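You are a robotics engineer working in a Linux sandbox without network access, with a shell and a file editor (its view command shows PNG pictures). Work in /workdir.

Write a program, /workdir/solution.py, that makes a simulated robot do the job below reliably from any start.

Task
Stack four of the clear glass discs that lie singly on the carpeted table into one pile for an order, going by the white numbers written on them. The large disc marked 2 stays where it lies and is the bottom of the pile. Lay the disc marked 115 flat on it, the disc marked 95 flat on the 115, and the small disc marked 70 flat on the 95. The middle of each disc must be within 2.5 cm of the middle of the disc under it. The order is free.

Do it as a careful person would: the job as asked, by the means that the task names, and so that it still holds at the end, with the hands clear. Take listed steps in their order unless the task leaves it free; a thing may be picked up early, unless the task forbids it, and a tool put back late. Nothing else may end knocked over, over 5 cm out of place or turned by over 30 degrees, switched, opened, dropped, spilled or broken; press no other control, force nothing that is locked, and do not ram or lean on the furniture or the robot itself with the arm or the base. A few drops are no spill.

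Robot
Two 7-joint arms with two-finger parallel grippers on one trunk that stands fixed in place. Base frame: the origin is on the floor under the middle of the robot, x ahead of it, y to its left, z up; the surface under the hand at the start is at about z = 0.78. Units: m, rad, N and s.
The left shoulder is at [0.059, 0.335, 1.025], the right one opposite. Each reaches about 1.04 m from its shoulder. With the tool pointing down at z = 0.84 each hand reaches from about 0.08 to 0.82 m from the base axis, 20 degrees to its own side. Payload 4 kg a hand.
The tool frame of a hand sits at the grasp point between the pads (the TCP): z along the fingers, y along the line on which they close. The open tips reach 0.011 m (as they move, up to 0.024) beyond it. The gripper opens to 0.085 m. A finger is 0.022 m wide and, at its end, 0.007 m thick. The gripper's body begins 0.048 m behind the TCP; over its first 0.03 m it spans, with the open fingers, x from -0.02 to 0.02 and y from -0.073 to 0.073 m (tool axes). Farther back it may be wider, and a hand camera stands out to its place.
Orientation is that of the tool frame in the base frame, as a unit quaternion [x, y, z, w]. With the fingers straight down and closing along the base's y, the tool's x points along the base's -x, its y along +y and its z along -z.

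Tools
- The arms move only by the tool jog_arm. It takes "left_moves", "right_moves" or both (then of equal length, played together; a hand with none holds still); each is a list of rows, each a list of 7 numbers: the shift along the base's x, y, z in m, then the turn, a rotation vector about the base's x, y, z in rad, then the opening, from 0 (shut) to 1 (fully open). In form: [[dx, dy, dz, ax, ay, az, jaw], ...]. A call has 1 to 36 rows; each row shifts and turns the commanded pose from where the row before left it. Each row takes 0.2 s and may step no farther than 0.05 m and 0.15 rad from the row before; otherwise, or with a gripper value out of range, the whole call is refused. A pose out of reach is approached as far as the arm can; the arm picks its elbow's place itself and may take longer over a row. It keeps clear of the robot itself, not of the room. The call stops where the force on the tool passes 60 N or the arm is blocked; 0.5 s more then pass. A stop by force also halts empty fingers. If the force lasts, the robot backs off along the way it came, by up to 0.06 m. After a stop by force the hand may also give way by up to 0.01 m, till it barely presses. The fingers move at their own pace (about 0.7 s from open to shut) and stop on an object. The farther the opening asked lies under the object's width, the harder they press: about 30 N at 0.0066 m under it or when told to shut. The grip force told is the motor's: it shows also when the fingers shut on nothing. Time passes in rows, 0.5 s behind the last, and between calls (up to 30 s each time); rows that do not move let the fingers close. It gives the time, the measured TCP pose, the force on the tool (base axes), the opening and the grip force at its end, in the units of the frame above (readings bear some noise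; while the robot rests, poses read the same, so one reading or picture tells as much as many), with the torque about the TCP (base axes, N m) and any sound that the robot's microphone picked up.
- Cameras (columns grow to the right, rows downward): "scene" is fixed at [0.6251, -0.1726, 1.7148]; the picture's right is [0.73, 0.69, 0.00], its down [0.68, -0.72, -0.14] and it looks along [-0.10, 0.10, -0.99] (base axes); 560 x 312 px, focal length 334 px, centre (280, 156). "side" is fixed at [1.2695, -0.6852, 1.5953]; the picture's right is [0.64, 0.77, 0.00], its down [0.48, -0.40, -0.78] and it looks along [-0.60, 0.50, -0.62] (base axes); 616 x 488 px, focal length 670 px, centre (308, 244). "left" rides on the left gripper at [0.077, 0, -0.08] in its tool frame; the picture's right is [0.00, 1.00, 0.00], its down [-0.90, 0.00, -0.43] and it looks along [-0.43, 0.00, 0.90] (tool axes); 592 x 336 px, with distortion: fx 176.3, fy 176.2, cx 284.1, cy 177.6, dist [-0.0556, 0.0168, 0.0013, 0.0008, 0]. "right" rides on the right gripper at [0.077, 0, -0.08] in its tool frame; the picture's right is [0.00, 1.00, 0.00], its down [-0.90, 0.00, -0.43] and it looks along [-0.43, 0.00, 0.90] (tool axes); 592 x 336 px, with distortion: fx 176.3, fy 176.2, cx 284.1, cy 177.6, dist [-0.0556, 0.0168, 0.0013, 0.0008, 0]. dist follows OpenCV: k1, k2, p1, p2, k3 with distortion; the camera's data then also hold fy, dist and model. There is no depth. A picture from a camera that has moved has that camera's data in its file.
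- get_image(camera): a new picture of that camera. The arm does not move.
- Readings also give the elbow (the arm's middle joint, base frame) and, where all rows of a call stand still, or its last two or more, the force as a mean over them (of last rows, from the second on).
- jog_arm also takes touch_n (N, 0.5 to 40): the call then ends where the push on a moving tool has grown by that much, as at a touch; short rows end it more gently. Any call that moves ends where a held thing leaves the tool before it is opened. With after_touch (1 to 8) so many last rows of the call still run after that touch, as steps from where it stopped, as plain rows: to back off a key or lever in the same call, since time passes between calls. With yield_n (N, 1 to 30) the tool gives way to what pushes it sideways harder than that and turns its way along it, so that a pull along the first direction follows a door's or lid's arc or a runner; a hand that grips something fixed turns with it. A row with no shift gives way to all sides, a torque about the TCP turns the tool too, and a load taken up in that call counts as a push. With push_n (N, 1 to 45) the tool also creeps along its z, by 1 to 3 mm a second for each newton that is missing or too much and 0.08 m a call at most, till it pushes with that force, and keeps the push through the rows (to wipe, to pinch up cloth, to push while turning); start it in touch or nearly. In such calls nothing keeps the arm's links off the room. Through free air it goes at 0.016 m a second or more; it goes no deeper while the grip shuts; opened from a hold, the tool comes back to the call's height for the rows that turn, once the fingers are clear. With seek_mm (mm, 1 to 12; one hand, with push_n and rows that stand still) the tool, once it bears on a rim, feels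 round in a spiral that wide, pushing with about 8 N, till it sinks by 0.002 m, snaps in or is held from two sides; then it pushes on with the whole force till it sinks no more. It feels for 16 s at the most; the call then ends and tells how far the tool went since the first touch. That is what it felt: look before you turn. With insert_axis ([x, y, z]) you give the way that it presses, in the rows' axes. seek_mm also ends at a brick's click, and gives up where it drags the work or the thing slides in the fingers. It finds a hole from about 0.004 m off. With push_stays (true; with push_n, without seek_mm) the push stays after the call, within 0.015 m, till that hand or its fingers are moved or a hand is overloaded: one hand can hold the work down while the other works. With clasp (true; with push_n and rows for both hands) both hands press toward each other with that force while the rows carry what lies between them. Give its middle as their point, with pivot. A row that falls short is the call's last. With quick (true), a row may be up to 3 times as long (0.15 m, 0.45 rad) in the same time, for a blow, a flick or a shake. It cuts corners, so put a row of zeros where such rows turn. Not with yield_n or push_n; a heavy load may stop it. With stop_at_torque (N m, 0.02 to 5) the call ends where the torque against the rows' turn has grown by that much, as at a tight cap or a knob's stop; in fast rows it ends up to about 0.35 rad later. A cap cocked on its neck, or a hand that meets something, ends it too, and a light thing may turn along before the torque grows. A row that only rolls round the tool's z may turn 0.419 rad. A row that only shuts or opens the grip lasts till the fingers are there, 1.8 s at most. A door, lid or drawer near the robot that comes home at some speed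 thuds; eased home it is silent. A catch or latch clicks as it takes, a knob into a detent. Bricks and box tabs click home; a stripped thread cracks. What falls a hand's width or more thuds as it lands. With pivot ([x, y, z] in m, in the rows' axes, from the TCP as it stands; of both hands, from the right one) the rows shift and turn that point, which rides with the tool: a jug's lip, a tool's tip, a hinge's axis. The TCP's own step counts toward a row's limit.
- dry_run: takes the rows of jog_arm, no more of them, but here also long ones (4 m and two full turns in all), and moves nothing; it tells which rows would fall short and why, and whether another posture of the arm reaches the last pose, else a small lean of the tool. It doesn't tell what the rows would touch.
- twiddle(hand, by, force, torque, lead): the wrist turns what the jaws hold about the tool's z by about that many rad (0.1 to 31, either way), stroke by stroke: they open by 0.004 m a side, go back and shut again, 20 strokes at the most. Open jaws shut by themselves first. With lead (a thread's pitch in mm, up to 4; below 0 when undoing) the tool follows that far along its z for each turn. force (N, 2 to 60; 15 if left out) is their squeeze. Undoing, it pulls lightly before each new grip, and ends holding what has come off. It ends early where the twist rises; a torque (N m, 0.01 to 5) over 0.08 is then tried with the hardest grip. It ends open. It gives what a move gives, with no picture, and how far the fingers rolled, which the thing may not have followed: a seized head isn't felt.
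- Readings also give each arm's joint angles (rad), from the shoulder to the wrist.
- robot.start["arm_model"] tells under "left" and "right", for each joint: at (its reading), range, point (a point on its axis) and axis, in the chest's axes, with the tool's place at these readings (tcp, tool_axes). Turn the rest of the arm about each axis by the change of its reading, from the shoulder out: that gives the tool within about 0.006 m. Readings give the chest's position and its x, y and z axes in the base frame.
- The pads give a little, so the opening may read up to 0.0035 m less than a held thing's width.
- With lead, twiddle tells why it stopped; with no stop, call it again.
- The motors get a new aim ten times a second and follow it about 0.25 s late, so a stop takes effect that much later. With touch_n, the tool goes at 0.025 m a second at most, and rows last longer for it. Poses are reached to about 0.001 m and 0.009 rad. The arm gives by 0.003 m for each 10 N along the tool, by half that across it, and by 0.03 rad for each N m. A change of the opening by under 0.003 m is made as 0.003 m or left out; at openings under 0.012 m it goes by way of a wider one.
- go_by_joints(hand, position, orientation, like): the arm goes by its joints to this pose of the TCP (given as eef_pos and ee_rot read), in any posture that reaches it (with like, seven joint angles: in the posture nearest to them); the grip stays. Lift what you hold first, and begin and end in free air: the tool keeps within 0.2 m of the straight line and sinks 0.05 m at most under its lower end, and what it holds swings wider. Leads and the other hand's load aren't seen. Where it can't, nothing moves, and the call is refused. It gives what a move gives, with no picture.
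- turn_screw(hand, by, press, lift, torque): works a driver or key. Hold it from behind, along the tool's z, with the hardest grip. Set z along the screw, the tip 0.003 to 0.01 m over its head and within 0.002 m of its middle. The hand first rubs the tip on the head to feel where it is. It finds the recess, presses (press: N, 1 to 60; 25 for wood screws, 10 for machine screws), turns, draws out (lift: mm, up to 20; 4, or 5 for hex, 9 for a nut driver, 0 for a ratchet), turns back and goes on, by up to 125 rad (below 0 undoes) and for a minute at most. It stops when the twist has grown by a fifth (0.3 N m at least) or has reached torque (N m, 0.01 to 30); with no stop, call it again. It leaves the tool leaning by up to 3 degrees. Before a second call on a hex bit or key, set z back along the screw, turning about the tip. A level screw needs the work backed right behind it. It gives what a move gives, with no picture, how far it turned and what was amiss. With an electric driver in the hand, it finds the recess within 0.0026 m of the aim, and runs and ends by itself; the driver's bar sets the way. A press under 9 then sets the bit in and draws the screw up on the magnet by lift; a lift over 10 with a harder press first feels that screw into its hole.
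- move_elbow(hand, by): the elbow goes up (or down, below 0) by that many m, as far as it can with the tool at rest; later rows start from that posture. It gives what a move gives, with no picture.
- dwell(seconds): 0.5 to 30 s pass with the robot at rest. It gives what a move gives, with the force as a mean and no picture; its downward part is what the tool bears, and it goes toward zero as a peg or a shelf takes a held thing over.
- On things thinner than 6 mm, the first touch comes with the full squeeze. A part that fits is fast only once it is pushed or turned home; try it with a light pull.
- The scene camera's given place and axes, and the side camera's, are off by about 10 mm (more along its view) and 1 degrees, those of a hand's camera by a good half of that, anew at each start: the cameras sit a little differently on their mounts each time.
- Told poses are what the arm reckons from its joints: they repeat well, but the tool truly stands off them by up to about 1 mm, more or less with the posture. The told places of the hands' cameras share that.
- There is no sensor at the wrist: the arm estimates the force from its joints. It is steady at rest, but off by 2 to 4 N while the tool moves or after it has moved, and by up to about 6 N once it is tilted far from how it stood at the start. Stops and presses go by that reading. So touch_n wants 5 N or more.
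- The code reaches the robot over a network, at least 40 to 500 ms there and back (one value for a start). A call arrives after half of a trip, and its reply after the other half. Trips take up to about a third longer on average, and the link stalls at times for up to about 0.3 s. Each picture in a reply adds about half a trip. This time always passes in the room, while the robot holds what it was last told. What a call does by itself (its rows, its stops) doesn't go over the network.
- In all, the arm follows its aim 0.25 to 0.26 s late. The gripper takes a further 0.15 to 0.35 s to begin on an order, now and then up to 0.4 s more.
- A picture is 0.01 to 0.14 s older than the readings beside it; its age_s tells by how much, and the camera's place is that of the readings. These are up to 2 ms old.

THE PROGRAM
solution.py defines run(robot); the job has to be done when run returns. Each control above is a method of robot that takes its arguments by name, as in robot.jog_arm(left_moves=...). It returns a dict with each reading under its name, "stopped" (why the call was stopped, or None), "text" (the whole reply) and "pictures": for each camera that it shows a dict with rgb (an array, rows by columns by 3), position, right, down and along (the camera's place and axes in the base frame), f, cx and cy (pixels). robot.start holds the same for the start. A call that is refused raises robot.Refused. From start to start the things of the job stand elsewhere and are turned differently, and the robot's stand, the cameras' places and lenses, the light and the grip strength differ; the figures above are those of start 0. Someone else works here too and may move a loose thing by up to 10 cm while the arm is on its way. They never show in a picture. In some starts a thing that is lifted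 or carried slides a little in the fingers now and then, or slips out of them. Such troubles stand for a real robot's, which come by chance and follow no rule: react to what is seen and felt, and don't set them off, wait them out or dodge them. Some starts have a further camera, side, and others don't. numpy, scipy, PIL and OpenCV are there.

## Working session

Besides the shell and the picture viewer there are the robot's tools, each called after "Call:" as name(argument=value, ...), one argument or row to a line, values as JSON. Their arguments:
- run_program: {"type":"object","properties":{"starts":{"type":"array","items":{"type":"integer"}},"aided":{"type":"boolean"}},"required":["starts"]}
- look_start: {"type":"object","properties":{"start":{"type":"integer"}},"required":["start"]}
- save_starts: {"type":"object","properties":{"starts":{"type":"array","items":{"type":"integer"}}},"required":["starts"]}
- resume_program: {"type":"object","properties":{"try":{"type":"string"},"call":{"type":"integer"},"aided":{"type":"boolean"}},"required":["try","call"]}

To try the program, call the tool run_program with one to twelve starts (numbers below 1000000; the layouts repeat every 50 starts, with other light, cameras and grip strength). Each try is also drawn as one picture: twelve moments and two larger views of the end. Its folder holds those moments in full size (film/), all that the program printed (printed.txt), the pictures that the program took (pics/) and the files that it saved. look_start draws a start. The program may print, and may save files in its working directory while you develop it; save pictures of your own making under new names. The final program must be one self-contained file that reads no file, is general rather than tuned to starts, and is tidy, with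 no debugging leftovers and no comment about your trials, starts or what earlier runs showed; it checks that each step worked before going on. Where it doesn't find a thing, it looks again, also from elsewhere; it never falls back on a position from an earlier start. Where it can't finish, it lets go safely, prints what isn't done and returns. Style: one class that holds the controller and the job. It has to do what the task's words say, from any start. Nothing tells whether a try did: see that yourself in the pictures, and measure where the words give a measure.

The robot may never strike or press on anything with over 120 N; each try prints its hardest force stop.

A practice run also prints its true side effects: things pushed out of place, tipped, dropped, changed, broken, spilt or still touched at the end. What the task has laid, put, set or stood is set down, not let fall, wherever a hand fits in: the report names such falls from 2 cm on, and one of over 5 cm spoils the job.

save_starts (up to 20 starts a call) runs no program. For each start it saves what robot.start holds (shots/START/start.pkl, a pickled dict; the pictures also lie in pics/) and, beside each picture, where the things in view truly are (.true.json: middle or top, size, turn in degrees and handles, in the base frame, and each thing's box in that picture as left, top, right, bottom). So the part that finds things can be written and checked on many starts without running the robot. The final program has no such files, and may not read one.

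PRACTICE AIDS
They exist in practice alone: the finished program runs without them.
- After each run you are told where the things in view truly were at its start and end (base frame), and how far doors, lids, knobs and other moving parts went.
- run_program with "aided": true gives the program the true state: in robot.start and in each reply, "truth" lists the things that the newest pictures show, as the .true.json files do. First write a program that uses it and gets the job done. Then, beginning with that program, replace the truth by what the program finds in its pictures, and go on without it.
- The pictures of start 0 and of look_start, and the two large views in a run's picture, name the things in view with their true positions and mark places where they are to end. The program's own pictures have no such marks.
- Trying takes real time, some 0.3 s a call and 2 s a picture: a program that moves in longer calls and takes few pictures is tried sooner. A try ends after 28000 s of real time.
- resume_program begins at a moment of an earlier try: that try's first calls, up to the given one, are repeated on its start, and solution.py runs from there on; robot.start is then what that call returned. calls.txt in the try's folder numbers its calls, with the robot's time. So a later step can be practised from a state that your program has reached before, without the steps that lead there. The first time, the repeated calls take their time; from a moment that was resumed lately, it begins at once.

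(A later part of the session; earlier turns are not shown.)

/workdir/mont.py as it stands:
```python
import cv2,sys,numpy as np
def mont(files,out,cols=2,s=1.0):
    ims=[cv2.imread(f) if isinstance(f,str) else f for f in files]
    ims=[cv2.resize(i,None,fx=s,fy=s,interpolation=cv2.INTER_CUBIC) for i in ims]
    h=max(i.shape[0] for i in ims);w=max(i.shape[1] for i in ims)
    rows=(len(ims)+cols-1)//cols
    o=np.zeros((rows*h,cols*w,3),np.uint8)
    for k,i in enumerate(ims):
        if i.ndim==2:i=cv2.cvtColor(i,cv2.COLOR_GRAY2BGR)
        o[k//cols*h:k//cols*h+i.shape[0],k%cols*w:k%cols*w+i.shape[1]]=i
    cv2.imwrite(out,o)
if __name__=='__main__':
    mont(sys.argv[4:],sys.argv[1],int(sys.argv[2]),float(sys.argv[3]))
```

Call:
run_program(
  starts=[0,4,9,12,17,19,21,25],
  aided=true,
)

```text
start 0: the program ran to its end; ended at 27 s after 28 calls; force stops 0; side effects: none; picture: runs/007_start0/film.png
truly, at the start (base frame, m): raw glass disc middle [0.618, -0.301, 0.782], turned -134.0 degrees; raw glass disc middle [0.53, 0.0, 0.782], turned -90.0 degrees; seamed glass disc middle [0.682, 0.129, 0.782], turned 64.0 degrees; seamed glass disc middle [0.798, -0.058, 0.782], turned 0.0 degrees
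truly, at the end (base frame, m): raw glass disc middle [0.618, -0.301, 0.782], turned -134.0 degrees; raw glass disc middle [0.53, 0.0, 0.782], turned -90.0 degrees; seamed glass disc middle [0.682, 0.129, 0.782], turned 64.0 degrees; seamed glass disc middle [0.798, -0.058, 0.782], turned 0.0 degrees; curled sandpaper middle [0.821, -0.432, 0.801], its own corners [[0.858, -0.457, 0.83], [0.783, -0.41, 0.83], [0.792, -0.394, 0.81], [0.867, -0.44, 0.809]], 36% lying open; curled sandpaper middle [1.109, -0.144, 0.804], its own corners [[1.151, -0.098, 0.83], [1.069, -0.193, 0.83], [1.056, -0.181, 0.809], [1.138, -0.087, 0.809]], 32% lying open; raw glass disc middle [0.87, 0.464, 0.792], turned -10.0 degrees; paint marker middle [0.96, 0.31, 0.789], turned -15.0 degrees; raw glass disc middle [0.87, 0.467, 0.787], turned -50.0 degrees
a t 1.8 stop None
    left [0.6196, 0.1997, 0.9396] F [1.3, -0.3, -1.2] T [-0.02, 0.3, 0.08] op 0.0297 0.1 q [-0.035, 0.782, -0.552, 1.143, 0.389, 1.321, 2.662]
    right [0.6203, -0.2398, 0.9396] F [-1.0, -0.2, -0.3] T [0.0, -0.24, 0.0] op 0.0304 0.1 q [-0.321, 0.984, -1.203, 1.168, 0.892, 1.515, 2.428]
0 t 4.0 stop None
    left [0.6205, 0.1999, 0.9399] F [0.3, -1.6, -0.5] T [0.14, -0.02, -0.01] op 0.0297 0.1 q [0.565, 0.778, 0.716, 1.182, -0.497, 1.349, 1.674]
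    right [0.6201, -0.24, 0.9403] F [-1.0, 2.2, 0.2] T [-0.42, -0.28, 0.07] op 0.0299 0.1 q [0.162, 0.693, 0.012, 1.196, -0.012, 1.253, 1.421]
1 t 6.5 stop None
    left [0.62, 0.2, 0.9401] F [1.2, 0.3, -0.5] T [0.01, 0.25, 0.01] op 0.0297 0.0 q [0.766, 1.002, 1.347, 1.19, -0.96, 1.597, 0.363]
    right [0.6205, -0.2397, 0.9398] F [-1.0, 0.4, -0.9] T [-0.18, -0.29, 0.19] op 0.0299 0.1 q [0.691, 0.941, 1.246, 1.225, -0.874, 1.527, 0.41]
2 t 9.1 stop None
    left [0.6196, 0.2, 0.9402] F [2.8, -0.9, 0.7] T [0.22, 0.53, -0.08] op 0.0297 0.2 q [0.789, 1.122, 1.585, 1.194, -1.15, 1.74, -1.127]
    right [0.6198, -0.2399, 0.9396] F [-0.8, 1.1, 1.2] T [-0.2, -0.24, 0.1] op 0.0304 0.0 q [0.735, 1.077, 1.524, 1.237, -1.093, 1.682, -1.056]
s t 11.2 stop None
    left [0.6799, 0.0708, 0.9397] F [1.2, -1.1, 0.6] T [0.2, 0.28, -0.12] op 0.0297 0.1 q [0.67, 1.185, 1.463, 0.628, -1.304, 1.819, -1.606]
    right [0.6799, -0.1194, 0.94] F [-0.9, -1.0, 3.1] T [0.04, -0.27, -0.02] op 0.0299 0.2 q [0.648, 1.145, 1.4, 0.745, -1.206, 1.782, -1.471]
s t 15.4 stop None
    left [0.4507, 0.0704, 0.9395] F [2.1, -2.6, -1.7] T [0.37, 0.34, -0.01] op 0.0297 0.0 q [1.145, 0.583, 0.935, 1.646, -0.56, 1.169, -1.635]
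    right [0.4506, -0.1206, 0.9404] F [0.0, 0.8, 1.2] T [-0.15, -0.15, 0.04] op 0.0299 0.1 q [1.293, 0.981, 1.684, 1.733, -1.011, 1.593, -1.098]
s t 18.0 stop None
    left [0.4499, 0.1996, 0.9397] F [0.9, -0.3, -1.2] T [0.15, 0.01, 0.17] op 0.0297 0.1 q [0.965, 0.464, 0.974, 1.826, -0.492, 1.094, -1.372]
    right [0.4499, -0.28, 0.9399] F [-0.8, 0.1, 0.8] T [-0.08, -0.19, 0.12] op 0.0304 0.1 q [1.011, 0.867, 1.677, 1.883, -0.908, 1.485, -0.698]
e t 26.4 stop None
    left [0.4993, 0.2498, 0.9191] F [0.1, -1.4, -1.1] T [0.21, 0.09, 0.0] op 0.0297 0.1 q [0.756, 0.571, 0.93, 1.742, -0.565, 1.103, -1.201]
    right [0.6993, -0.0367, 0.89] F [-0.6, 0.7, 0.4] T [-0.28, -0.32, 0.11] op 0.0299 0.1 q [0.621, 1.251, 1.314, 0.471, -1.251, 1.731, -1.737]

start 4: the program ran to its end; ended at 35 s after 28 calls; force stops 0; side effects: none; picture: runs/007_start4/film.png
truly, at the start (base frame, m): raw glass disc middle [0.692, -0.221, 0.782], turned 110.0 degrees; raw glass disc middle [0.63, 0.05, 0.782], turned -90.0 degrees; seamed glass disc middle [0.595, 0.223, 0.782], turned 144.0 degrees; seamed glass disc middle [0.851, 0.033, 0.782], turned -18.0 degrees
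truly, at the end (base frame, m): raw glass disc middle [0.692, -0.221, 0.782], turned 110.0 degrees; raw glass disc middle [0.63, 0.05, 0.782], turned -90.0 degrees; seamed glass disc middle [0.595, 0.223, 0.782], turned 144.0 degrees; seamed glass disc middle [0.851, 0.033, 0.782], turned -18.0 degrees
a t 3.1 stop None
    left [0.6196, 0.2006, 0.9396] F [-1.6, -0.9, -1.3] T [0.01, 0.01, 0.02] op 0.0304 0.0 q [-0.141, 0.853, -0.829, 1.141, 0.602, 1.384, 2.532]
    right [0.6206, -0.2401, 0.9399] F [0.3, 0.2, 1.0] T [-0.03, 0.12, -0.08] op 0.0296 0.0 q [0.45, 0.735, 0.581, 1.21, -0.389, 1.306, -3.033]
0 t 7.1 stop None
    left [0.6201, 0.2002, 0.9405] F [-1.2, -1.4, -0.2] T [0.22, -0.26, 0.06] op 0.0304 0.1 q [0.058, 0.742, -0.344, 1.15, 0.237, 1.288, 2.133]
    right [0.6198, -0.2397, 0.9396] F [0.6, -0.1, 0.7] T [-0.01, 0.27, 0.02] op 0.0292 0.1 q [0.688, 1.353, 2.007, 1.225, -1.496, 2.049, -3.065]
1 t 9.4 stop None
    left [0.6197, 0.2005, 0.9409] F [-0.5, -0.1, 0.1] T [0.17, -0.07, 0.01] op 0.0304 0.1 q [0.182, 0.716, -0.084, 1.157, 0.054, 1.274, 1.936]
    right [0.6199, -0.2411, 0.9399] F [-0.1, 0.4, 0.3] T [-0.12, 0.18, 0.01] op 0.0292 0.1 q [0.686, 1.353, 2.005, 1.225, -1.494, 2.049, -3.063]
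2 t 11.8 stop None
    left [0.6201, 0.2013, 0.9407] F [-1.0, 0.0, -0.9] T [-0.02, -0.07, -0.07] op 0.0304 0.1 q [0.309, 0.712, 0.178, 1.166, -0.127, 1.276, 1.745]
    right [0.6186, -0.2409, 0.94] F [-0.2, 0.8, 0.5] T [-0.11, 0.14, -0.03] op 0.0292 0.0 q [0.689, 1.353, 2.007, 1.241, -1.496, 2.047, -3.06]
s t 18.3 stop None
    left [0.6635, 0.1058, 0.9397] F [-0.3, -0.2, -0.6] T [-0.07, -0.06, 0.05] op 0.0304 0.1 q [0.019, 1.358, -1.925, 0.815, 1.635, 1.927, 3.065]
    right [0.665, -0.1488, 0.9394] F [-0.4, -1.2, 0.6] T [0.07, 0.14, -0.09] op 0.0292 0.0 q [0.707, 1.15, 1.513, 0.929, -1.237, 1.775, -1.833]
s t 21.8 stop None
    left [0.4499, 0.0692, 0.9402] F [-0.2, -1.5, -2.1] T [0.25, -0.11, 0.05] op 0.0304 0.0 q [-0.037, 1.41, -2.068, 1.604, 1.382, 2.0, 3.058]
    right [0.4496, -0.1197, 0.9405] F [0.7, -1.2, -0.1] T [0.28, 0.15, 0.04] op 0.0296 0.0 q [1.29, 0.984, 1.693, 1.738, -1.021, 1.604, -1.087]
s t 24.5 stop None
    left [0.448, 0.1214, 0.9396] F [1.7, -2.4, -1.9] T [0.21, 0.3, -0.09] op 0.0304 0.0 q [-0.141, 1.442, -2.128, 1.689, 1.353, 2.054, 3.065]
    right [0.4496, -0.2162, 0.9397] F [-1.0, -0.2, 0.1] T [0.1, 0.04, -0.13] op 0.0296 0.1 q [1.14, 0.922, 1.698, 1.845, -0.951, 1.541, -0.845]
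e t 33.7 stop None
    left [0.4507, 0.1295, 0.9376] F [0.1, -2.2, -1.3] T [0.34, 0.23, 0.08] op 0.0304 0.1 q [-0.161, 1.445, -2.128, 1.705, 1.356, 2.051, 3.065]
    right [0.6862, 0.0372, 0.8911] F [0.2, -0.5, -0.5] T [0.11, 0.02, -0.02] op 0.0296 0.0 q [0.545, 1.311, 1.466, 0.045, -1.503, 1.789, -2.075]

start 9: the program ran to its end; ended at 38 s after 28 calls; force stops 0; side effects: none; picture: runs/007_start9/film.png
truly, at the start (base frame, m): raw glass disc middle [0.564, -0.274, 0.782], turned 112.0 degrees; raw glass disc middle [0.53, 0.0, 0.782], turned -90.0 degrees; seamed glass disc middle [0.523, 0.146, 0.782], turned 70.0 degrees; seamed glass disc middle [0.792, -0.032, 0.782], turned 116.0 degrees
truly, at the end (base frame, m): raw glass disc middle [0.564, -0.274, 0.782], turned 112.0 degrees; raw glass disc middle [0.53, 0.0, 0.782], turned -90.0 degrees; seamed glass disc middle [0.523, 0.146, 0.782], turned 70.0 degrees; seamed glass disc middle [0.792, -0.032, 0.782], turned 116.0 degrees; paint marker middle [0.96, 0.31, 0.789], turned -15.0 degrees; curled sandpaper middle [1.109, -0.144, 0.804], its own corners [[1.151, -0.098, 0.83], [1.069, -0.193, 0.83], [1.056, -0.181, 0.809], [1.138, -0.087, 0.809]], 32% lying open; raw glass disc middle [0.87, 0.464, 0.792], turned -10.0 degrees; curled sandpaper middle [0.821, -0.432, 0.801], its own corners [[0.858, -0.457, 0.83], [0.783, -0.41, 0.83], [0.792, -0.394, 0.81], [0.867, -0.44, 0.809]], 36% lying open; raw glass disc middle [0.87, 0.467, 0.787], turned -50.0 degrees
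a t 2.7 stop None
    left [0.62, 0.2005, 0.9404] F [-0.1, 0.0, -1.4] T [0.05, 0.04, -0.04] op 0.0294 0.2 q [-0.026, 0.775, -0.531, 1.147, 0.375, 1.314, 2.67]
    right [0.6193, -0.2402, 0.9402] F [-0.1, 0.3, -0.1] T [-0.04, -0.07, -0.14] op 0.0291 0.1 q [-0.29, 0.909, -1.04, 1.18, 0.757, 1.433, 2.499]
0 t 6.9 stop None
    left [0.6202, 0.2001, 0.9399] F [0.6, -1.1, -0.9] T [0.23, 0.05, -0.12] op 0.0294 0.0 q [0.578, 0.785, 0.742, 1.182, -0.513, 1.356, 1.689]
    right [0.6198, -0.2403, 0.9406] F [0.8, -0.4, 0.0] T [0.08, 0.14, -0.1] op 0.0291 0.1 q [0.255, 0.689, 0.188, 1.208, -0.127, 1.25, 1.501]
1 t 10.6 stop None
    left [0.6203, 0.2003, 0.9399] F [0.0, -0.5, -0.6] T [0.12, 0.13, -0.07] op 0.0294 0.2 q [0.756, 0.979, 1.302, 1.194, -0.932, 1.569, 0.353]
    right [0.6195, -0.24, 0.9401] F [0.2, -1.1, 0.6] T [0.17, -0.04, -0.1] op 0.0291 0.1 q [0.714, 0.979, 1.335, 1.234, -0.941, 1.569, 0.447]
2 t 14.5 stop None
    left [0.6202, 0.2009, 0.9396] F [-0.9, 0.4, -1.1] T [0.04, -0.05, -0.05] op 0.0294 0.0 q [0.782, 1.105, 1.548, 1.192, -1.127, 1.721, -1.133]
    right [0.6197, -0.2399, 0.9401] F [2.1, 0.2, 0.7] T [0.04, 0.13, -0.19] op 0.0291 0.1 q [0.737, 1.11, 1.581, 1.236, -1.138, 1.724, -1.042]
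s t 17.6 stop None
    left [0.6798, 0.0692, 0.94] F [0.5, -0.7, -1.1] T [0.11, 0.17, -0.06] op 0.0294 0.1 q [0.668, 1.18, 1.438, 0.616, -1.276, 1.812, -1.618]
    right [0.6798, -0.1195, 0.9396] F [0.0, -0.1, -0.2] T [-0.06, -0.12, -0.06] op 0.0291 0.2 q [0.651, 1.173, 1.48, 0.737, -1.278, 1.82, -1.47]
s t 22.8 stop None
    left [0.45, 0.0698, 0.94] F [0.1, 0.5, -1.2] T [0.02, 0.08, -0.07] op 0.0294 0.1 q [1.15, 0.579, 0.942, 1.651, -0.565, 1.168, -1.637]
    right [0.451, -0.1201, 0.9407] F [1.0, 0.4, -0.3] T [-0.03, 0.15, -0.03] op 0.0291 0.1 q [1.283, 1.026, 1.742, 1.74, -1.059, 1.651, -1.051]
s t 26.6 stop None
    left [0.4501, 0.2003, 0.9406] F [0.1, 0.1, -1.1] T [0.02, 0.01, -0.06] op 0.0294 0.3 q [0.967, 0.463, 0.976, 1.826, -0.489, 1.093, -1.372]
    right [0.4498, -0.2803, 0.9402] F [0.3, 0.3, -0.4] T [-0.06, 0.13, -0.11] op 0.0291 0.1 q [1.002, 0.927, 1.735, 1.878, -0.942, 1.55, -0.661]
e t 37.1 stop None
    left [0.4999, 0.2507, 0.9201] F [-0.3, -1.6, -0.3] T [0.39, 0.01, -0.06] op 0.0294 0.0 q [0.737, 0.567, 0.909, 1.733, -0.553, 1.108, -1.208]
    right [0.6988, -0.0121, 0.8889] F [-0.3, 0.3, 0.7] T [-0.19, -0.18, -0.06] op 0.0291 0.0 q [0.588, 1.283, 1.36, 0.312, -1.333, 1.768, -1.862]

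start 12: the program ran to its end; ended at 22 s after 28 calls; force stops 0; side effects: none; picture: runs/007_start12/film.png
truly, at the start (base frame, m): raw glass disc middle [0.674, -0.294, 0.782], turned 108.0 degrees; raw glass disc middle [0.63, 0.0, 0.782], turned -90.0 degrees; seamed glass disc middle [0.694, 0.161, 0.782], turned 89.0 degrees; seamed glass disc middle [0.875, -0.039, 0.782], turned 89.0 degrees
truly, at the end (base frame, m): raw glass disc middle [0.674, -0.294, 0.782], turned 108.0 degrees; raw glass disc middle [0.63, 0.0, 0.782], turned -90.0 degrees; seamed glass disc middle [0.694, 0.161, 0.782], turned 89.0 degrees; seamed glass disc middle [0.875, -0.039, 0.782], turned 89.0 degrees
a t 1.4 stop None
    left [0.6198, 0.1996, 0.9392] F [0.0, -0.5, 0.0] T [-0.13, 0.0, 0.12] op 0.0297 0.0 q [-0.133, 0.848, -0.805, 1.138, 0.581, 1.379, 2.545]
    right [0.6207, -0.2399, 0.9398] F [-0.7, 0.8, 2.6] T [-0.13, -0.15, 0.01] op 0.0301 0.1 q [-0.208, 0.824, -0.789, 1.176, 0.56, 1.351, 2.616]
0 t 3.2 stop None
    left [0.6202, 0.1993, 0.9403] F [-2.4, 0.7, -0.7] T [-0.3, -0.49, -0.09] op 0.0297 0.0 q [0.447, 0.735, 0.452, 1.171, -0.312, 1.304, 1.55]
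    right [0.6202, -0.2394, 0.9404] F [0.7, 1.5, 1.9] T [-0.33, 0.16, -0.08] op 0.0301 0.0 q [0.396, 0.717, 0.471, 1.208, -0.319, 1.288, 1.632]
1 t 5.5 stop None
    left [0.6201, 0.1995, 0.9393] F [-0.9, -1.6, 0.4] T [0.04, -0.19, 0.1] op 0.0297 0.0 q [0.696, 0.876, 1.049, 1.19, -0.735, 1.452, 0.248]
    right [0.6199, -0.2392, 0.9397] F [0.2, 0.3, -0.3] T [-0.08, 0.06, 0.05] op 0.0301 0.0 q [0.656, 0.88, 1.103, 1.227, -0.768, 1.459, 0.354]
2 t 7.7 stop None
    left [0.6196, 0.2, 0.9397] F [-1.3, -0.2, -1.7] T [-0.26, -0.17, -0.01] op 0.0297 0.1 q [0.771, 1.009, 1.365, 1.197, -0.974, 1.6, -1.196]
    right [0.6203, -0.2401, 0.9397] F [0.6, 1.5, 1.4] T [-0.19, 0.14, -0.11] op 0.0301 0.1 q [0.719, 1.026, 1.419, 1.223, -1.007, 1.627, -1.096]
s t 9.2 stop None
    left [0.6801, 0.0698, 0.9392] F [-0.3, 0.0, 0.5] T [-0.25, -0.18, 0.2] op 0.0297 0.1 q [0.649, 1.138, 1.262, 0.614, -1.124, 1.758, -1.637]
    right [0.679, -0.1203, 0.9396] F [0.7, 0.6, 0.2] T [-0.19, 0.09, 0.02] op 0.0301 0.0 q [0.648, 1.112, 1.304, 0.766, -1.115, 1.731, -1.485]
s t 12.8 stop None
    left [0.4495, 0.0701, 0.9403] F [-0.2, -0.9, -0.9] T [-0.14, -0.28, 0.04] op 0.0297 0.1 q [1.021, 0.513, 0.705, 1.648, -0.422, 1.103, -1.761]
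    right [0.4499, -0.1197, 0.9406] F [-0.3, 0.8, 0.9] T [-0.18, 0.06, -0.04] op 0.0301 0.1 q [1.286, 0.822, 1.497, 1.737, -0.887, 1.424, -1.199]
s t 14.5 stop None
    left [0.4501, 0.2003, 0.9402] F [-1.4, -0.4, 0.5] T [-0.15, -0.31, 0.13] op 0.0297 0.0 q [0.819, 0.4, 0.738, 1.822, -0.37, 1.038, -1.497]
    right [0.4506, -0.2799, 0.9398] F [-1.0, 1.2, 2.1] T [-0.29, -0.09, -0.12] op 0.0301 0.2 q [0.998, 0.716, 1.499, 1.876, -0.787, 1.332, -0.836]
e t 21.7 stop None
    left [0.4996, 0.2493, 0.9195] F [-0.5, 0.3, 0.5] T [-0.26, -0.23, -0.12] op 0.0297 0.1 q [0.607, 0.506, 0.681, 1.73, -0.419, 1.045, -1.34]
    right [0.6987, -0.0172, 0.8893] F [-0.6, 0.0, 0.9] T [-0.02, -0.03, 0.05] op 0.0301 0.2 q [0.59, 1.244, 1.134, 0.363, -1.1, 1.714, -1.841]

start 17: the program ran to its end; ended at 27 s after 28 calls; force stops 0; side effects: none; picture: runs/007_start17/film.png
truly, at the start (base frame, m): raw glass disc middle [0.57, -0.311, 0.782], turned -44.0 degrees; raw glass disc middle [0.501, -0.004, 0.782], turned 114.0 degrees; seamed glass disc middle [0.575, 0.155, 0.782], turned -5.0 degrees; seamed glass disc middle [0.786, -0.068, 0.782], turned -70.0 degrees; curled sandpaper middle [0.821, -0.432, 0.801], its own corners [[0.858, -0.457, 0.83], [0.783, -0.41, 0.83], [0.792, -0.394, 0.81], [0.867, -0.44, 0.809]], 36% lying open; crumpled tissue middle [0.734, -0.6, 0.796], its own corners [[0.705, -0.575, 0.78], [0.711, -0.629, 0.792], [0.756, -0.62, 0.78], [0.76, -0.59, 0.79]], 26% lying open
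truly, at the end (base frame, m): raw glass disc middle [0.57, -0.311, 0.782], turned -44.0 degrees; raw glass disc middle [0.501, -0.004, 0.782], turned 114.0 degrees; seamed glass disc middle [0.575, 0.155, 0.782], turned -5.0 degrees; seamed glass disc middle [0.786, -0.068, 0.782], turned -70.0 degrees; curled sandpaper middle [0.821, -0.432, 0.801], its own corners [[0.858, -0.457, 0.83], [0.783, -0.41, 0.83], [0.792, -0.394, 0.81], [0.867, -0.44, 0.809]], 36% lying open; curled sandpaper middle [1.109, -0.144, 0.804], its own corners [[1.151, -0.098, 0.83], [1.069, -0.193, 0.83], [1.056, -0.181, 0.809], [1.138, -0.087, 0.809]], 32% lying open; raw glass disc middle [0.87, 0.464, 0.792], turned -10.0 degrees; raw glass disc middle [0.87, 0.467, 0.787], turned -50.0 degrees
a t 1.6 stop None
    left [0.62, 0.2004, 0.9398] F [-0.6, 2.6, 0.0] T [-0.5, -0.12, 0.03] op 0.0299 0.0 q [-0.031, 0.778, -0.539, 1.145, 0.38, 1.316, 2.667]
    right [0.6199, -0.2396, 0.9394] F [-0.1, 0.0, 2.5] T [-0.01, 0.04, 0.01] op 0.0304 0.1 q [-0.225, 0.845, -0.846, 1.171, 0.606, 1.375, 2.587]
0 t 4.2 stop None
    left [0.6198, 0.2, 0.9397] F [-0.3, 2.2, 0.1] T [-0.34, -0.06, -0.05] op 0.0299 0.0 q [0.578, 0.778, 0.73, 1.187, -0.499, 1.346, 1.674]
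    right [0.6203, -0.2394, 0.9399] F [0.6, 0.3, 1.7] T [0.01, 0.08, -0.09] op 0.0304 0.2 q [0.367, 0.71, 0.41, 1.208, -0.274, 1.278, 1.6]
1 t 6.8 stop None
    left [0.6194, 0.2003, 0.9394] F [-0.8, 2.0, 0.7] T [-0.31, -0.22, 0.03] op 0.0299 0.0 q [0.756, 0.974, 1.292, 1.196, -0.92, 1.564, 0.347]
    right [0.6197, -0.2402, 0.9405] F [1.3, 0.3, 1.4] T [-0.03, 0.1, 0.05] op 0.0304 0.1 q [0.616, 0.834, 0.981, 1.222, -0.672, 1.414, 0.293]
2 t 9.4 stop None
    left [0.6194, 0.2007, 0.9399] F [-1.1, 0.3, 0.7] T [0.04, -0.18, -0.04] op 0.0299 0.0 q [0.785, 1.101, 1.546, 1.194, -1.119, 1.716, -1.14]
    right [0.6201, -0.2396, 0.9397] F [-0.5, -0.3, 0.5] T [0.18, -0.14, -0.04] op 0.0304 0.0 q [0.709, 0.965, 1.304, 1.232, -0.916, 1.55, -1.136]
s t 11.4 stop None
    left [0.6806, 0.0697, 0.9395] F [0.2, 1.2, 0.1] T [-0.3, 0.07, 0.05] op 0.0299 0.1 q [0.66, 1.178, 1.422, 0.607, -1.272, 1.812, -1.613]
    right [0.6796, -0.1201, 0.94] F [-0.7, -0.5, 0.6] T [0.07, -0.2, -0.08] op 0.0304 0.1 q [0.628, 1.094, 1.227, 0.747, -1.052, 1.714, -1.504]
s t 16.2 stop None
    left [0.451, 0.0702, 0.9408] F [-0.1, -0.3, 0.3] T [0.01, -0.05, 0.13] op 0.0299 0.1 q [1.038, 0.524, 0.742, 1.644, -0.445, 1.114, -1.74]
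    right [0.45, -0.1207, 0.9401] F [0.8, -0.4, 1.7] T [0.13, 0.14, -0.08] op 0.0304 0.1 q [1.279, 0.801, 1.468, 1.738, -0.867, 1.4, -1.22]
s t 18.2 stop None
    left [0.4498, 0.2004, 0.94] F [-0.1, 2.3, 0.4] T [-0.45, 0.02, -0.04] op 0.0299 0.0 q [0.845, 0.408, 0.777, 1.822, -0.386, 1.045, -1.484]
    right [0.45, -0.2798, 0.9403] F [-0.4, -0.9, 1.5] T [0.18, -0.08, -0.06] op 0.0304 0.1 q [0.998, 0.695, 1.477, 1.876, -0.768, 1.311, -0.857]
e t 26.4 stop None
    left [0.5011, 0.2503, 0.9192] F [-0.5, 0.2, -0.7] T [-0.04, -0.17, -0.07] op 0.0299 0.0 q [0.649, 0.525, 0.754, 1.728, -0.463, 1.061, -1.3]
    right [0.6991, -0.048, 0.8896] F [-0.4, -0.5, 0.4] T [0.04, -0.14, 0.05] op 0.0304 0.0 q [0.602, 1.211, 1.134, 0.501, -1.073, 1.684, -1.723]

start 19: the program ran to its end; ended at 24 s after 28 calls; force stops 0; side effects: none; picture: runs/007_start19/film.png
truly, at the start (base frame, m): raw glass disc middle [0.41, -0.2, 0.782], turned -90.0 degrees; raw glass disc middle [0.38, 0.0, 0.782], turned -90.0 degrees; seamed glass disc middle [0.503, 0.174, 0.782], turned 73.0 degrees; seamed glass disc middle [0.67, -0.035, 0.782], turned -167.0 degrees; raw glass disc middle [0.72, 0.464, 0.792], turned -10.0 degrees; raw glass disc middle [0.72, 0.467, 0.787], turned -50.0 degrees; paint marker middle [0.81, 0.31, 0.789], turned -15.0 degrees; raw glass disc middle [0.72, 0.47, 0.782], turned -90.0 degrees
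truly, at the end (base frame, m): raw glass disc middle [0.41, -0.2, 0.782], turned -90.0 degrees; raw glass disc middle [0.38, 0.0, 0.782], turned -90.0 degrees; seamed glass disc middle [0.503, 0.174, 0.782], turned 73.0 degrees; seamed glass disc middle [0.67, -0.035, 0.782], turned -167.0 degrees; curled sandpaper middle [0.959, -0.144, 0.804], its own corners [[1.001, -0.098, 0.83], [0.919, -0.193, 0.83], [0.906, -0.181, 0.809], [0.988, -0.086, 0.809]], 32% lying open; raw glass disc middle [0.72, 0.464, 0.792], turned -10.0 degrees; raw glass disc middle [0.72, 0.467, 0.787], turned -50.0 degrees; raw glass disc middle [0.72, 0.47, 0.782], turned -90.0 degrees; paint marker middle [0.81, 0.31, 0.789], turned -15.0 degrees; curled sandpaper middle [0.671, -0.432, 0.801], its own corners [[0.708, -0.457, 0.83], [0.633, -0.41, 0.83], [0.642, -0.394, 0.81], [0.718, -0.44, 0.809]], 36% lying open
a t 2.0 stop None
    left [0.6214, 0.1992, 0.9393] F [0.7, -0.8, 0.4] T [0.18, 0.0, 0.11] op 0.0295 0.1 q [-0.19, 0.92, -1.004, 1.126, 0.738, 1.449, 2.461]
    right [0.6212, -0.2402, 0.9402] F [-0.1, 1.6, 1.7] T [-0.45, -0.15, 0.08] op 0.0295 0.1 q [-0.136, 0.78, -0.616, 1.171, 0.433, 1.319, 2.697]
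0 t 4.2 stop None
    left [0.6202, 0.1995, 0.9403] F [2.0, 0.3, 0.7] T [0.22, 0.26, 0.13] op 0.0295 0.1 q [0.337, 0.716, 0.222, 1.166, -0.154, 1.279, 1.442]
    right [0.6204, -0.2402, 0.9395] F [0.0, 1.1, 0.1] T [-0.28, -0.13, 0.08] op 0.0295 0.0 q [0.483, 0.749, 0.654, 1.213, -0.443, 1.319, 1.714]
1 t 6.5 stop None
    left [0.6203, 0.1994, 0.9403] F [0.9, 0.1, 1.0] T [0.13, -0.04, 0.3] op 0.0295 0.1 q [0.759, 0.976, 1.297, 1.194, -0.923, 1.564, 0.349]
    right [0.6201, -0.24, 0.9399] F [0.4, 0.5, 3.0] T [-0.03, -0.13, -0.06] op 0.0295 0.0 q [0.716, 0.995, 1.365, 1.232, -0.967, 1.588, 0.459]
2 t 9.0 stop None
    left [0.6199, 0.1996, 0.94] F [0.6, 0.4, 0.7] T [0.09, 0.22, 0.19] op 0.0295 0.0 q [0.785, 1.105, 1.552, 1.194, -1.126, 1.719, -1.136]
    right [0.6202, -0.2402, 0.9396] F [1.6, 2.7, 1.8] T [-0.4, 0.05, 0.07] op 0.0295 0.1 q [0.737, 1.124, 1.606, 1.232, -1.155, 1.74, -1.031]
s t 10.8 stop None
    left [0.68, 0.0708, 0.9398] F [0.6, 0.0, 1.1] T [0.01, 0.15, 0.25] op 0.0295 0.1 q [0.665, 1.173, 1.419, 0.628, -1.267, 1.805, -1.607]
    right [0.6799, -0.1195, 0.9396] F [0.8, -0.5, 1.6] T [-0.05, -0.08, 0.13] op 0.0295 0.0 q [0.66, 1.176, 1.501, 0.761, -1.3, 1.817, -1.457]
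s t 14.0 stop None
    left [0.4502, 0.0704, 0.9402] F [2.0, -0.3, 0.5] T [0.23, 0.15, 0.29] op 0.0295 0.1 q [1.169, 0.593, 0.974, 1.649, -0.579, 1.178, -1.618]
    right [0.4504, -0.1203, 0.941] F [1.4, 0.1, 1.6] T [-0.09, 0.01, 0.11] op 0.0295 0.1 q [1.283, 1.047, 1.765, 1.737, -1.068, 1.677, -1.045]
s t 15.7 stop None
    left [0.4497, 0.2, 0.9397] F [0.8, 0.1, 0.7] T [0.17, 0.08, 0.21] op 0.0295 0.1 q [0.984, 0.475, 1.007, 1.829, -0.511, 1.1, -1.351]
    right [0.4494, -0.2801, 0.94] F [0.6, 0.9, 2.2] T [0.0, 0.04, 0.12] op 0.0295 0.1 q [0.995, 0.937, 1.745, 1.881, -0.953, 1.567, -0.642]
e t 23.6 stop None
    left [0.4998, 0.25, 0.92] F [1.7, -0.2, 1.3] T [0.14, 0.17, 0.17] op 0.0295 0.0 q [0.759, 0.578, 0.946, 1.735, -0.572, 1.119, -1.194]
    right [0.6699, -0.0148, 0.8912] F [0.8, 1.3, 1.4] T [-0.23, -0.1, -0.07] op 0.0295 0.1 q [0.752, 1.267, 1.497, 0.641, -1.382, 1.766, -1.674]

start 21: the program ran to its end; ended at 22 s after 28 calls; force stops 0; side effects: none; picture: runs/007_start21/film.png
truly, at the start (base frame, m): raw glass disc middle [0.727, -0.286, 0.782], turned -175.0 degrees; raw glass disc middle [0.63, 0.0, 0.782], turned -90.0 degrees; seamed glass disc middle [0.617, 0.173, 0.782], turned 48.0 degrees; seamed glass disc middle [0.892, -0.038, 0.782], turned -161.0 degrees
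truly, at the end (base frame, m): raw glass disc middle [0.727, -0.286, 0.782], turned -175.0 degrees; raw glass disc middle [0.63, 0.0, 0.782], turned -90.0 degrees; seamed glass disc middle [0.617, 0.173, 0.782], turned 48.0 degrees; seamed glass disc middle [0.892, -0.038, 0.782], turned -161.0 degrees
a t 3.2 stop None
    left [0.6196, 0.2009, 0.9404] F [-1.3, -0.6, -0.3] T [-0.14, 0.01, 0.09] op 0.03 0.1 q [-0.075, 0.801, -0.644, 1.143, 0.457, 1.337, 2.62]
    right [0.6201, -0.2404, 0.94] F [-0.9, -1.8, 1.1] T [0.17, -0.16, 0.06] op 0.03 0.2 q [0.457, 0.738, 0.595, 1.211, -0.398, 1.309, -3.026]
0 t 5.9 stop None
    left [0.6195, 0.2004, 0.9409] F [-0.8, 1.7, -0.2] T [-0.27, 0.0, 0.13] op 0.03 0.1 q [0.155, 0.719, -0.14, 1.157, 0.093, 1.274, 2.224]
    right [0.62, -0.2402, 0.9397] F [-0.2, 1.1, -0.8] T [-0.09, 0.08, 0.17] op 0.03 0.0 q [0.688, 1.354, 2.011, 1.232, -1.503, 2.049, -3.06]
1 t 7.3 stop None
    left [0.6199, 0.2, 0.9404] F [-0.6, 1.6, 0.2] T [-0.38, 0.06, 0.28] op 0.03 0.0 q [0.281, 0.712, 0.113, 1.162, -0.08, 1.274, 2.025]
    right [0.619, -0.2408, 0.94] F [-1.4, 1.2, -0.9] T [-0.01, -0.06, 0.05] op 0.03 0.1 q [0.688, 1.354, 2.011, 1.237, -1.499, 2.049, -3.056]
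2 t 8.5 stop None
    left [0.62, 0.2004, 0.9405] F [0.1, 1.6, 0.2] T [-0.19, 0.17, 0.2] op 0.03 0.0 q [0.403, 0.723, 0.361, 1.171, -0.251, 1.29, 1.831]
    right [0.619, -0.2417, 0.9399] F [-0.2, 0.3, -1.4] T [0.07, 0.14, -0.03] op 0.03 0.1 q [0.686, 1.354, 2.009, 1.237, -1.499, 2.049, -3.063]
s t 13.7 stop None
    left [0.6635, 0.1071, 0.9399] F [0.9, 1.2, -1.3] T [-0.2, 0.28, 0.04] op 0.03 0.1 q [0.002, 1.316, -1.81, 0.815, 1.525, 1.873, 3.058]
    right [0.6649, -0.1492, 0.9397] F [0.6, 0.0, 1.5] T [-0.19, 0.14, -0.04] op 0.03 0.0 q [0.705, 1.15, 1.517, 0.929, -1.241, 1.778, -1.831]
s t 15.8 stop None
    left [0.4496, 0.0697, 0.9404] F [0.3, 2.0, 1.2] T [-0.37, 0.08, 0.12] op 0.03 0.1 q [-0.033, 1.419, -2.082, 1.611, 1.393, 2.014, 3.053]
    right [0.4498, -0.12, 0.9402] F [2.1, -0.7, 0.0] T [0.25, 0.38, 0.11] op 0.03 0.0 q [1.293, 0.991, 1.7, 1.74, -1.026, 1.607, -1.082]
s t 17.3 stop None
    left [0.4473, 0.1218, 0.94] F [-0.6, 0.8, -1.2] T [-0.29, 0.0, 0.01] op 0.03 0.0 q [-0.145, 1.442, -2.133, 1.7, 1.353, 2.049, 3.061]
    right [0.45, -0.2154, 0.9394] F [1.4, 0.0, 1.0] T [0.04, 0.37, 0.09] op 0.03 0.1 q [1.14, 0.922, 1.7, 1.845, -0.953, 1.543, -0.843]
e t 22.2 stop None
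    left [0.4502, 0.1291, 0.9374] F [-0.2, -0.9, -1.0] T [-0.06, 0.22, 0.15] op 0.03 0.0 q [-0.164, 1.445, -2.129, 1.707, 1.354, 2.047, 3.058]
    right [0.6999, -0.0186, 0.8896] F [0.2, 1.5, -0.4] T [-0.42, 0.04, -0.04] op 0.03 0.0 q [0.599, 1.271, 1.33, 0.361, -1.293, 1.754, -1.822]

start 25: the program ran to its end; ended at 21 s after 28 calls; force stops 0; side effects: none; picture: runs/007_start25/film.png
truly, at the start (base frame, m): raw glass disc middle [0.648, -0.307, 0.782], turned -63.0 degrees; raw glass disc middle [0.53, -0.05, 0.782], turned -90.0 degrees; seamed glass disc middle [0.482, 0.123, 0.782], turned -61.0 degrees; seamed glass disc middle [0.751, -0.068, 0.782], turned -22.0 degrees; curled sandpaper middle [0.821, -0.482, 0.801], its own corners [[0.858, -0.507, 0.83], [0.783, -0.46, 0.83], [0.792, -0.444, 0.81], [0.867, -0.49, 0.809]], 36% lying open; crumpled tissue middle [0.734, -0.65, 0.796], its own corners [[0.705, -0.625, 0.78], [0.711, -0.679, 0.792], [0.755, -0.67, 0.78], [0.76, -0.64, 0.79]], 26% lying open
truly, at the end (base frame, m): raw glass disc middle [0.648, -0.307, 0.782], turned -63.0 degrees; raw glass disc middle [0.53, -0.05, 0.782], turned -90.0 degrees; seamed glass disc middle [0.482, 0.123, 0.782], turned -61.0 degrees; seamed glass disc middle [0.751, -0.068, 0.782], turned -22.0 degrees; paint marker middle [0.96, 0.26, 0.789], turned -15.0 degrees; curled sandpaper middle [1.109, -0.194, 0.804], its own corners [[1.151, -0.148, 0.83], [1.069, -0.243, 0.83], [1.056, -0.231, 0.809], [1.138, -0.137, 0.809]], 32% lying open
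a t 1.8 stop None
    left [0.6203, 0.2001, 0.9403] F [-0.1, -2.0, 1.2] T [0.17, 0.04, -0.02] op 0.0299 0.0 q [-0.068, 0.801, -0.634, 1.138, 0.449, 1.339, 2.627]
    right [0.6201, -0.2405, 0.9395] F [-0.8, -1.6, 0.4] T [0.25, -0.17, 0.2] op 0.0297 0.1 q [0.63, 0.853, 1.025, 1.218, -0.705, 1.431, -2.829]
0 t 4.0 stop None
    left [0.6195, 0.1998, 0.94] F [0.9, -0.7, 0.9] T [0.06, 0.18, -0.03] op 0.0299 0.0 q [0.161, 0.721, -0.129, 1.155, 0.086, 1.274, 2.232]
    right [0.6198, -0.2395, 0.9395] F [-1.0, -0.6, 0.4] T [0.04, -0.15, 0.2] op 0.0297 0.1 q [0.689, 1.353, 2.007, 1.229, -1.496, 2.047, -3.06]
1 t 5.0 stop None
    left [0.6198, 0.2, 0.9403] F [1.0, -1.0, 0.0] T [0.18, 0.19, 0.0] op 0.0299 0.0 q [0.29, 0.712, 0.127, 1.164, -0.084, 1.272, 2.028]
    right [0.6194, -0.2405, 0.9399] F [-1.4, -0.5, 0.8] T [0.0, -0.29, 0.09] op 0.0297 0.1 q [0.689, 1.353, 2.005, 1.232, -1.494, 2.047, -3.056]
2 t 5.9 stop None
    left [0.6201, 0.1995, 0.9406] F [0.2, -0.5, -1.1] T [0.21, 0.14, 0.0] op 0.0299 0.1 q [0.417, 0.726, 0.382, 1.169, -0.258, 1.293, 1.831]
    right [0.6182, -0.2411, 0.9398] F [-1.6, -1.3, 0.1] T [0.32, -0.28, 0.02] op 0.0297 0.0 q [0.691, 1.353, 2.007, 1.237, -1.492, 2.047, -3.06]
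s t 11.2 stop None
    left [0.6636, 0.1066, 0.9402] F [0.7, -0.5, 0.7] T [-0.01, 0.22, 0.15] op 0.0299 0.1 q [0.028, 1.365, -1.951, 0.806, 1.669, 1.948, 3.06]
    right [0.6654, -0.1477, 0.9401] F [-2.4, -2.7, 0.8] T [0.36, -0.28, 0.19] op 0.0297 0.2 q [0.7, 1.15, 1.508, 0.916, -1.239, 1.78, -1.836]
s t 13.9 stop None
    left [0.4499, 0.0706, 0.9396] F [0.5, -0.4, 0.2] T [0.35, 0.07, -0.05] op 0.0299 0.1 q [-0.031, 1.422, -2.082, 1.599, 1.389, 2.021, 3.061]
    right [0.4499, -0.1202, 0.9396] F [2.0, -1.6, -2.1] T [0.38, 0.34, 0.26] op 0.0297 0.2 q [1.293, 0.99, 1.698, 1.744, -1.026, 1.604, -1.082]
s t 15.2 stop None
    left [0.4481, 0.1237, 0.9394] F [1.4, -0.1, -0.9] T [0.06, 0.11, 0.16] op 0.0299 0.1 q [-0.15, 1.442, -2.129, 1.696, 1.349, 2.049, 3.06]
    right [0.4496, -0.2003, 0.94] F [1.2, -1.1, 0.6] T [0.12, 0.16, 0.18] op 0.0297 0.1 q [1.171, 0.93, 1.702, 1.833, -0.96, 1.548, -0.885]
e t 21.0 stop None
    left [0.4521, 0.1251, 0.9307] F [0.2, -1.6, 1.1] T [0.25, 0.05, 0.05] op 0.0299 0.0 q [-0.152, 1.463, -2.128, 1.709, 1.377, 2.051, 3.06]
    right [0.7006, -0.0492, 0.8898] F [-1.4, -0.9, -0.7] T [0.2, -0.26, 0.32] op 0.0297 0.1 q [0.62, 1.257, 1.36, 0.497, -1.285, 1.745, -1.707]
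```

```bash
cd /workdir; python3 - <<'E'
import pickle,cv2,numpy as np
from mont import mont
d=pickle.load(open('runs/007_start9/survey.pkl','rb'))
D=d['D'];print(len(D))
mont([D[i]['pic']['rgb'][...,::-1].copy() for i in [0,3,4,7,8,9,10,13,14,15,16,17]],'v/a.png',3,1.05)
E
```

```text
18
```

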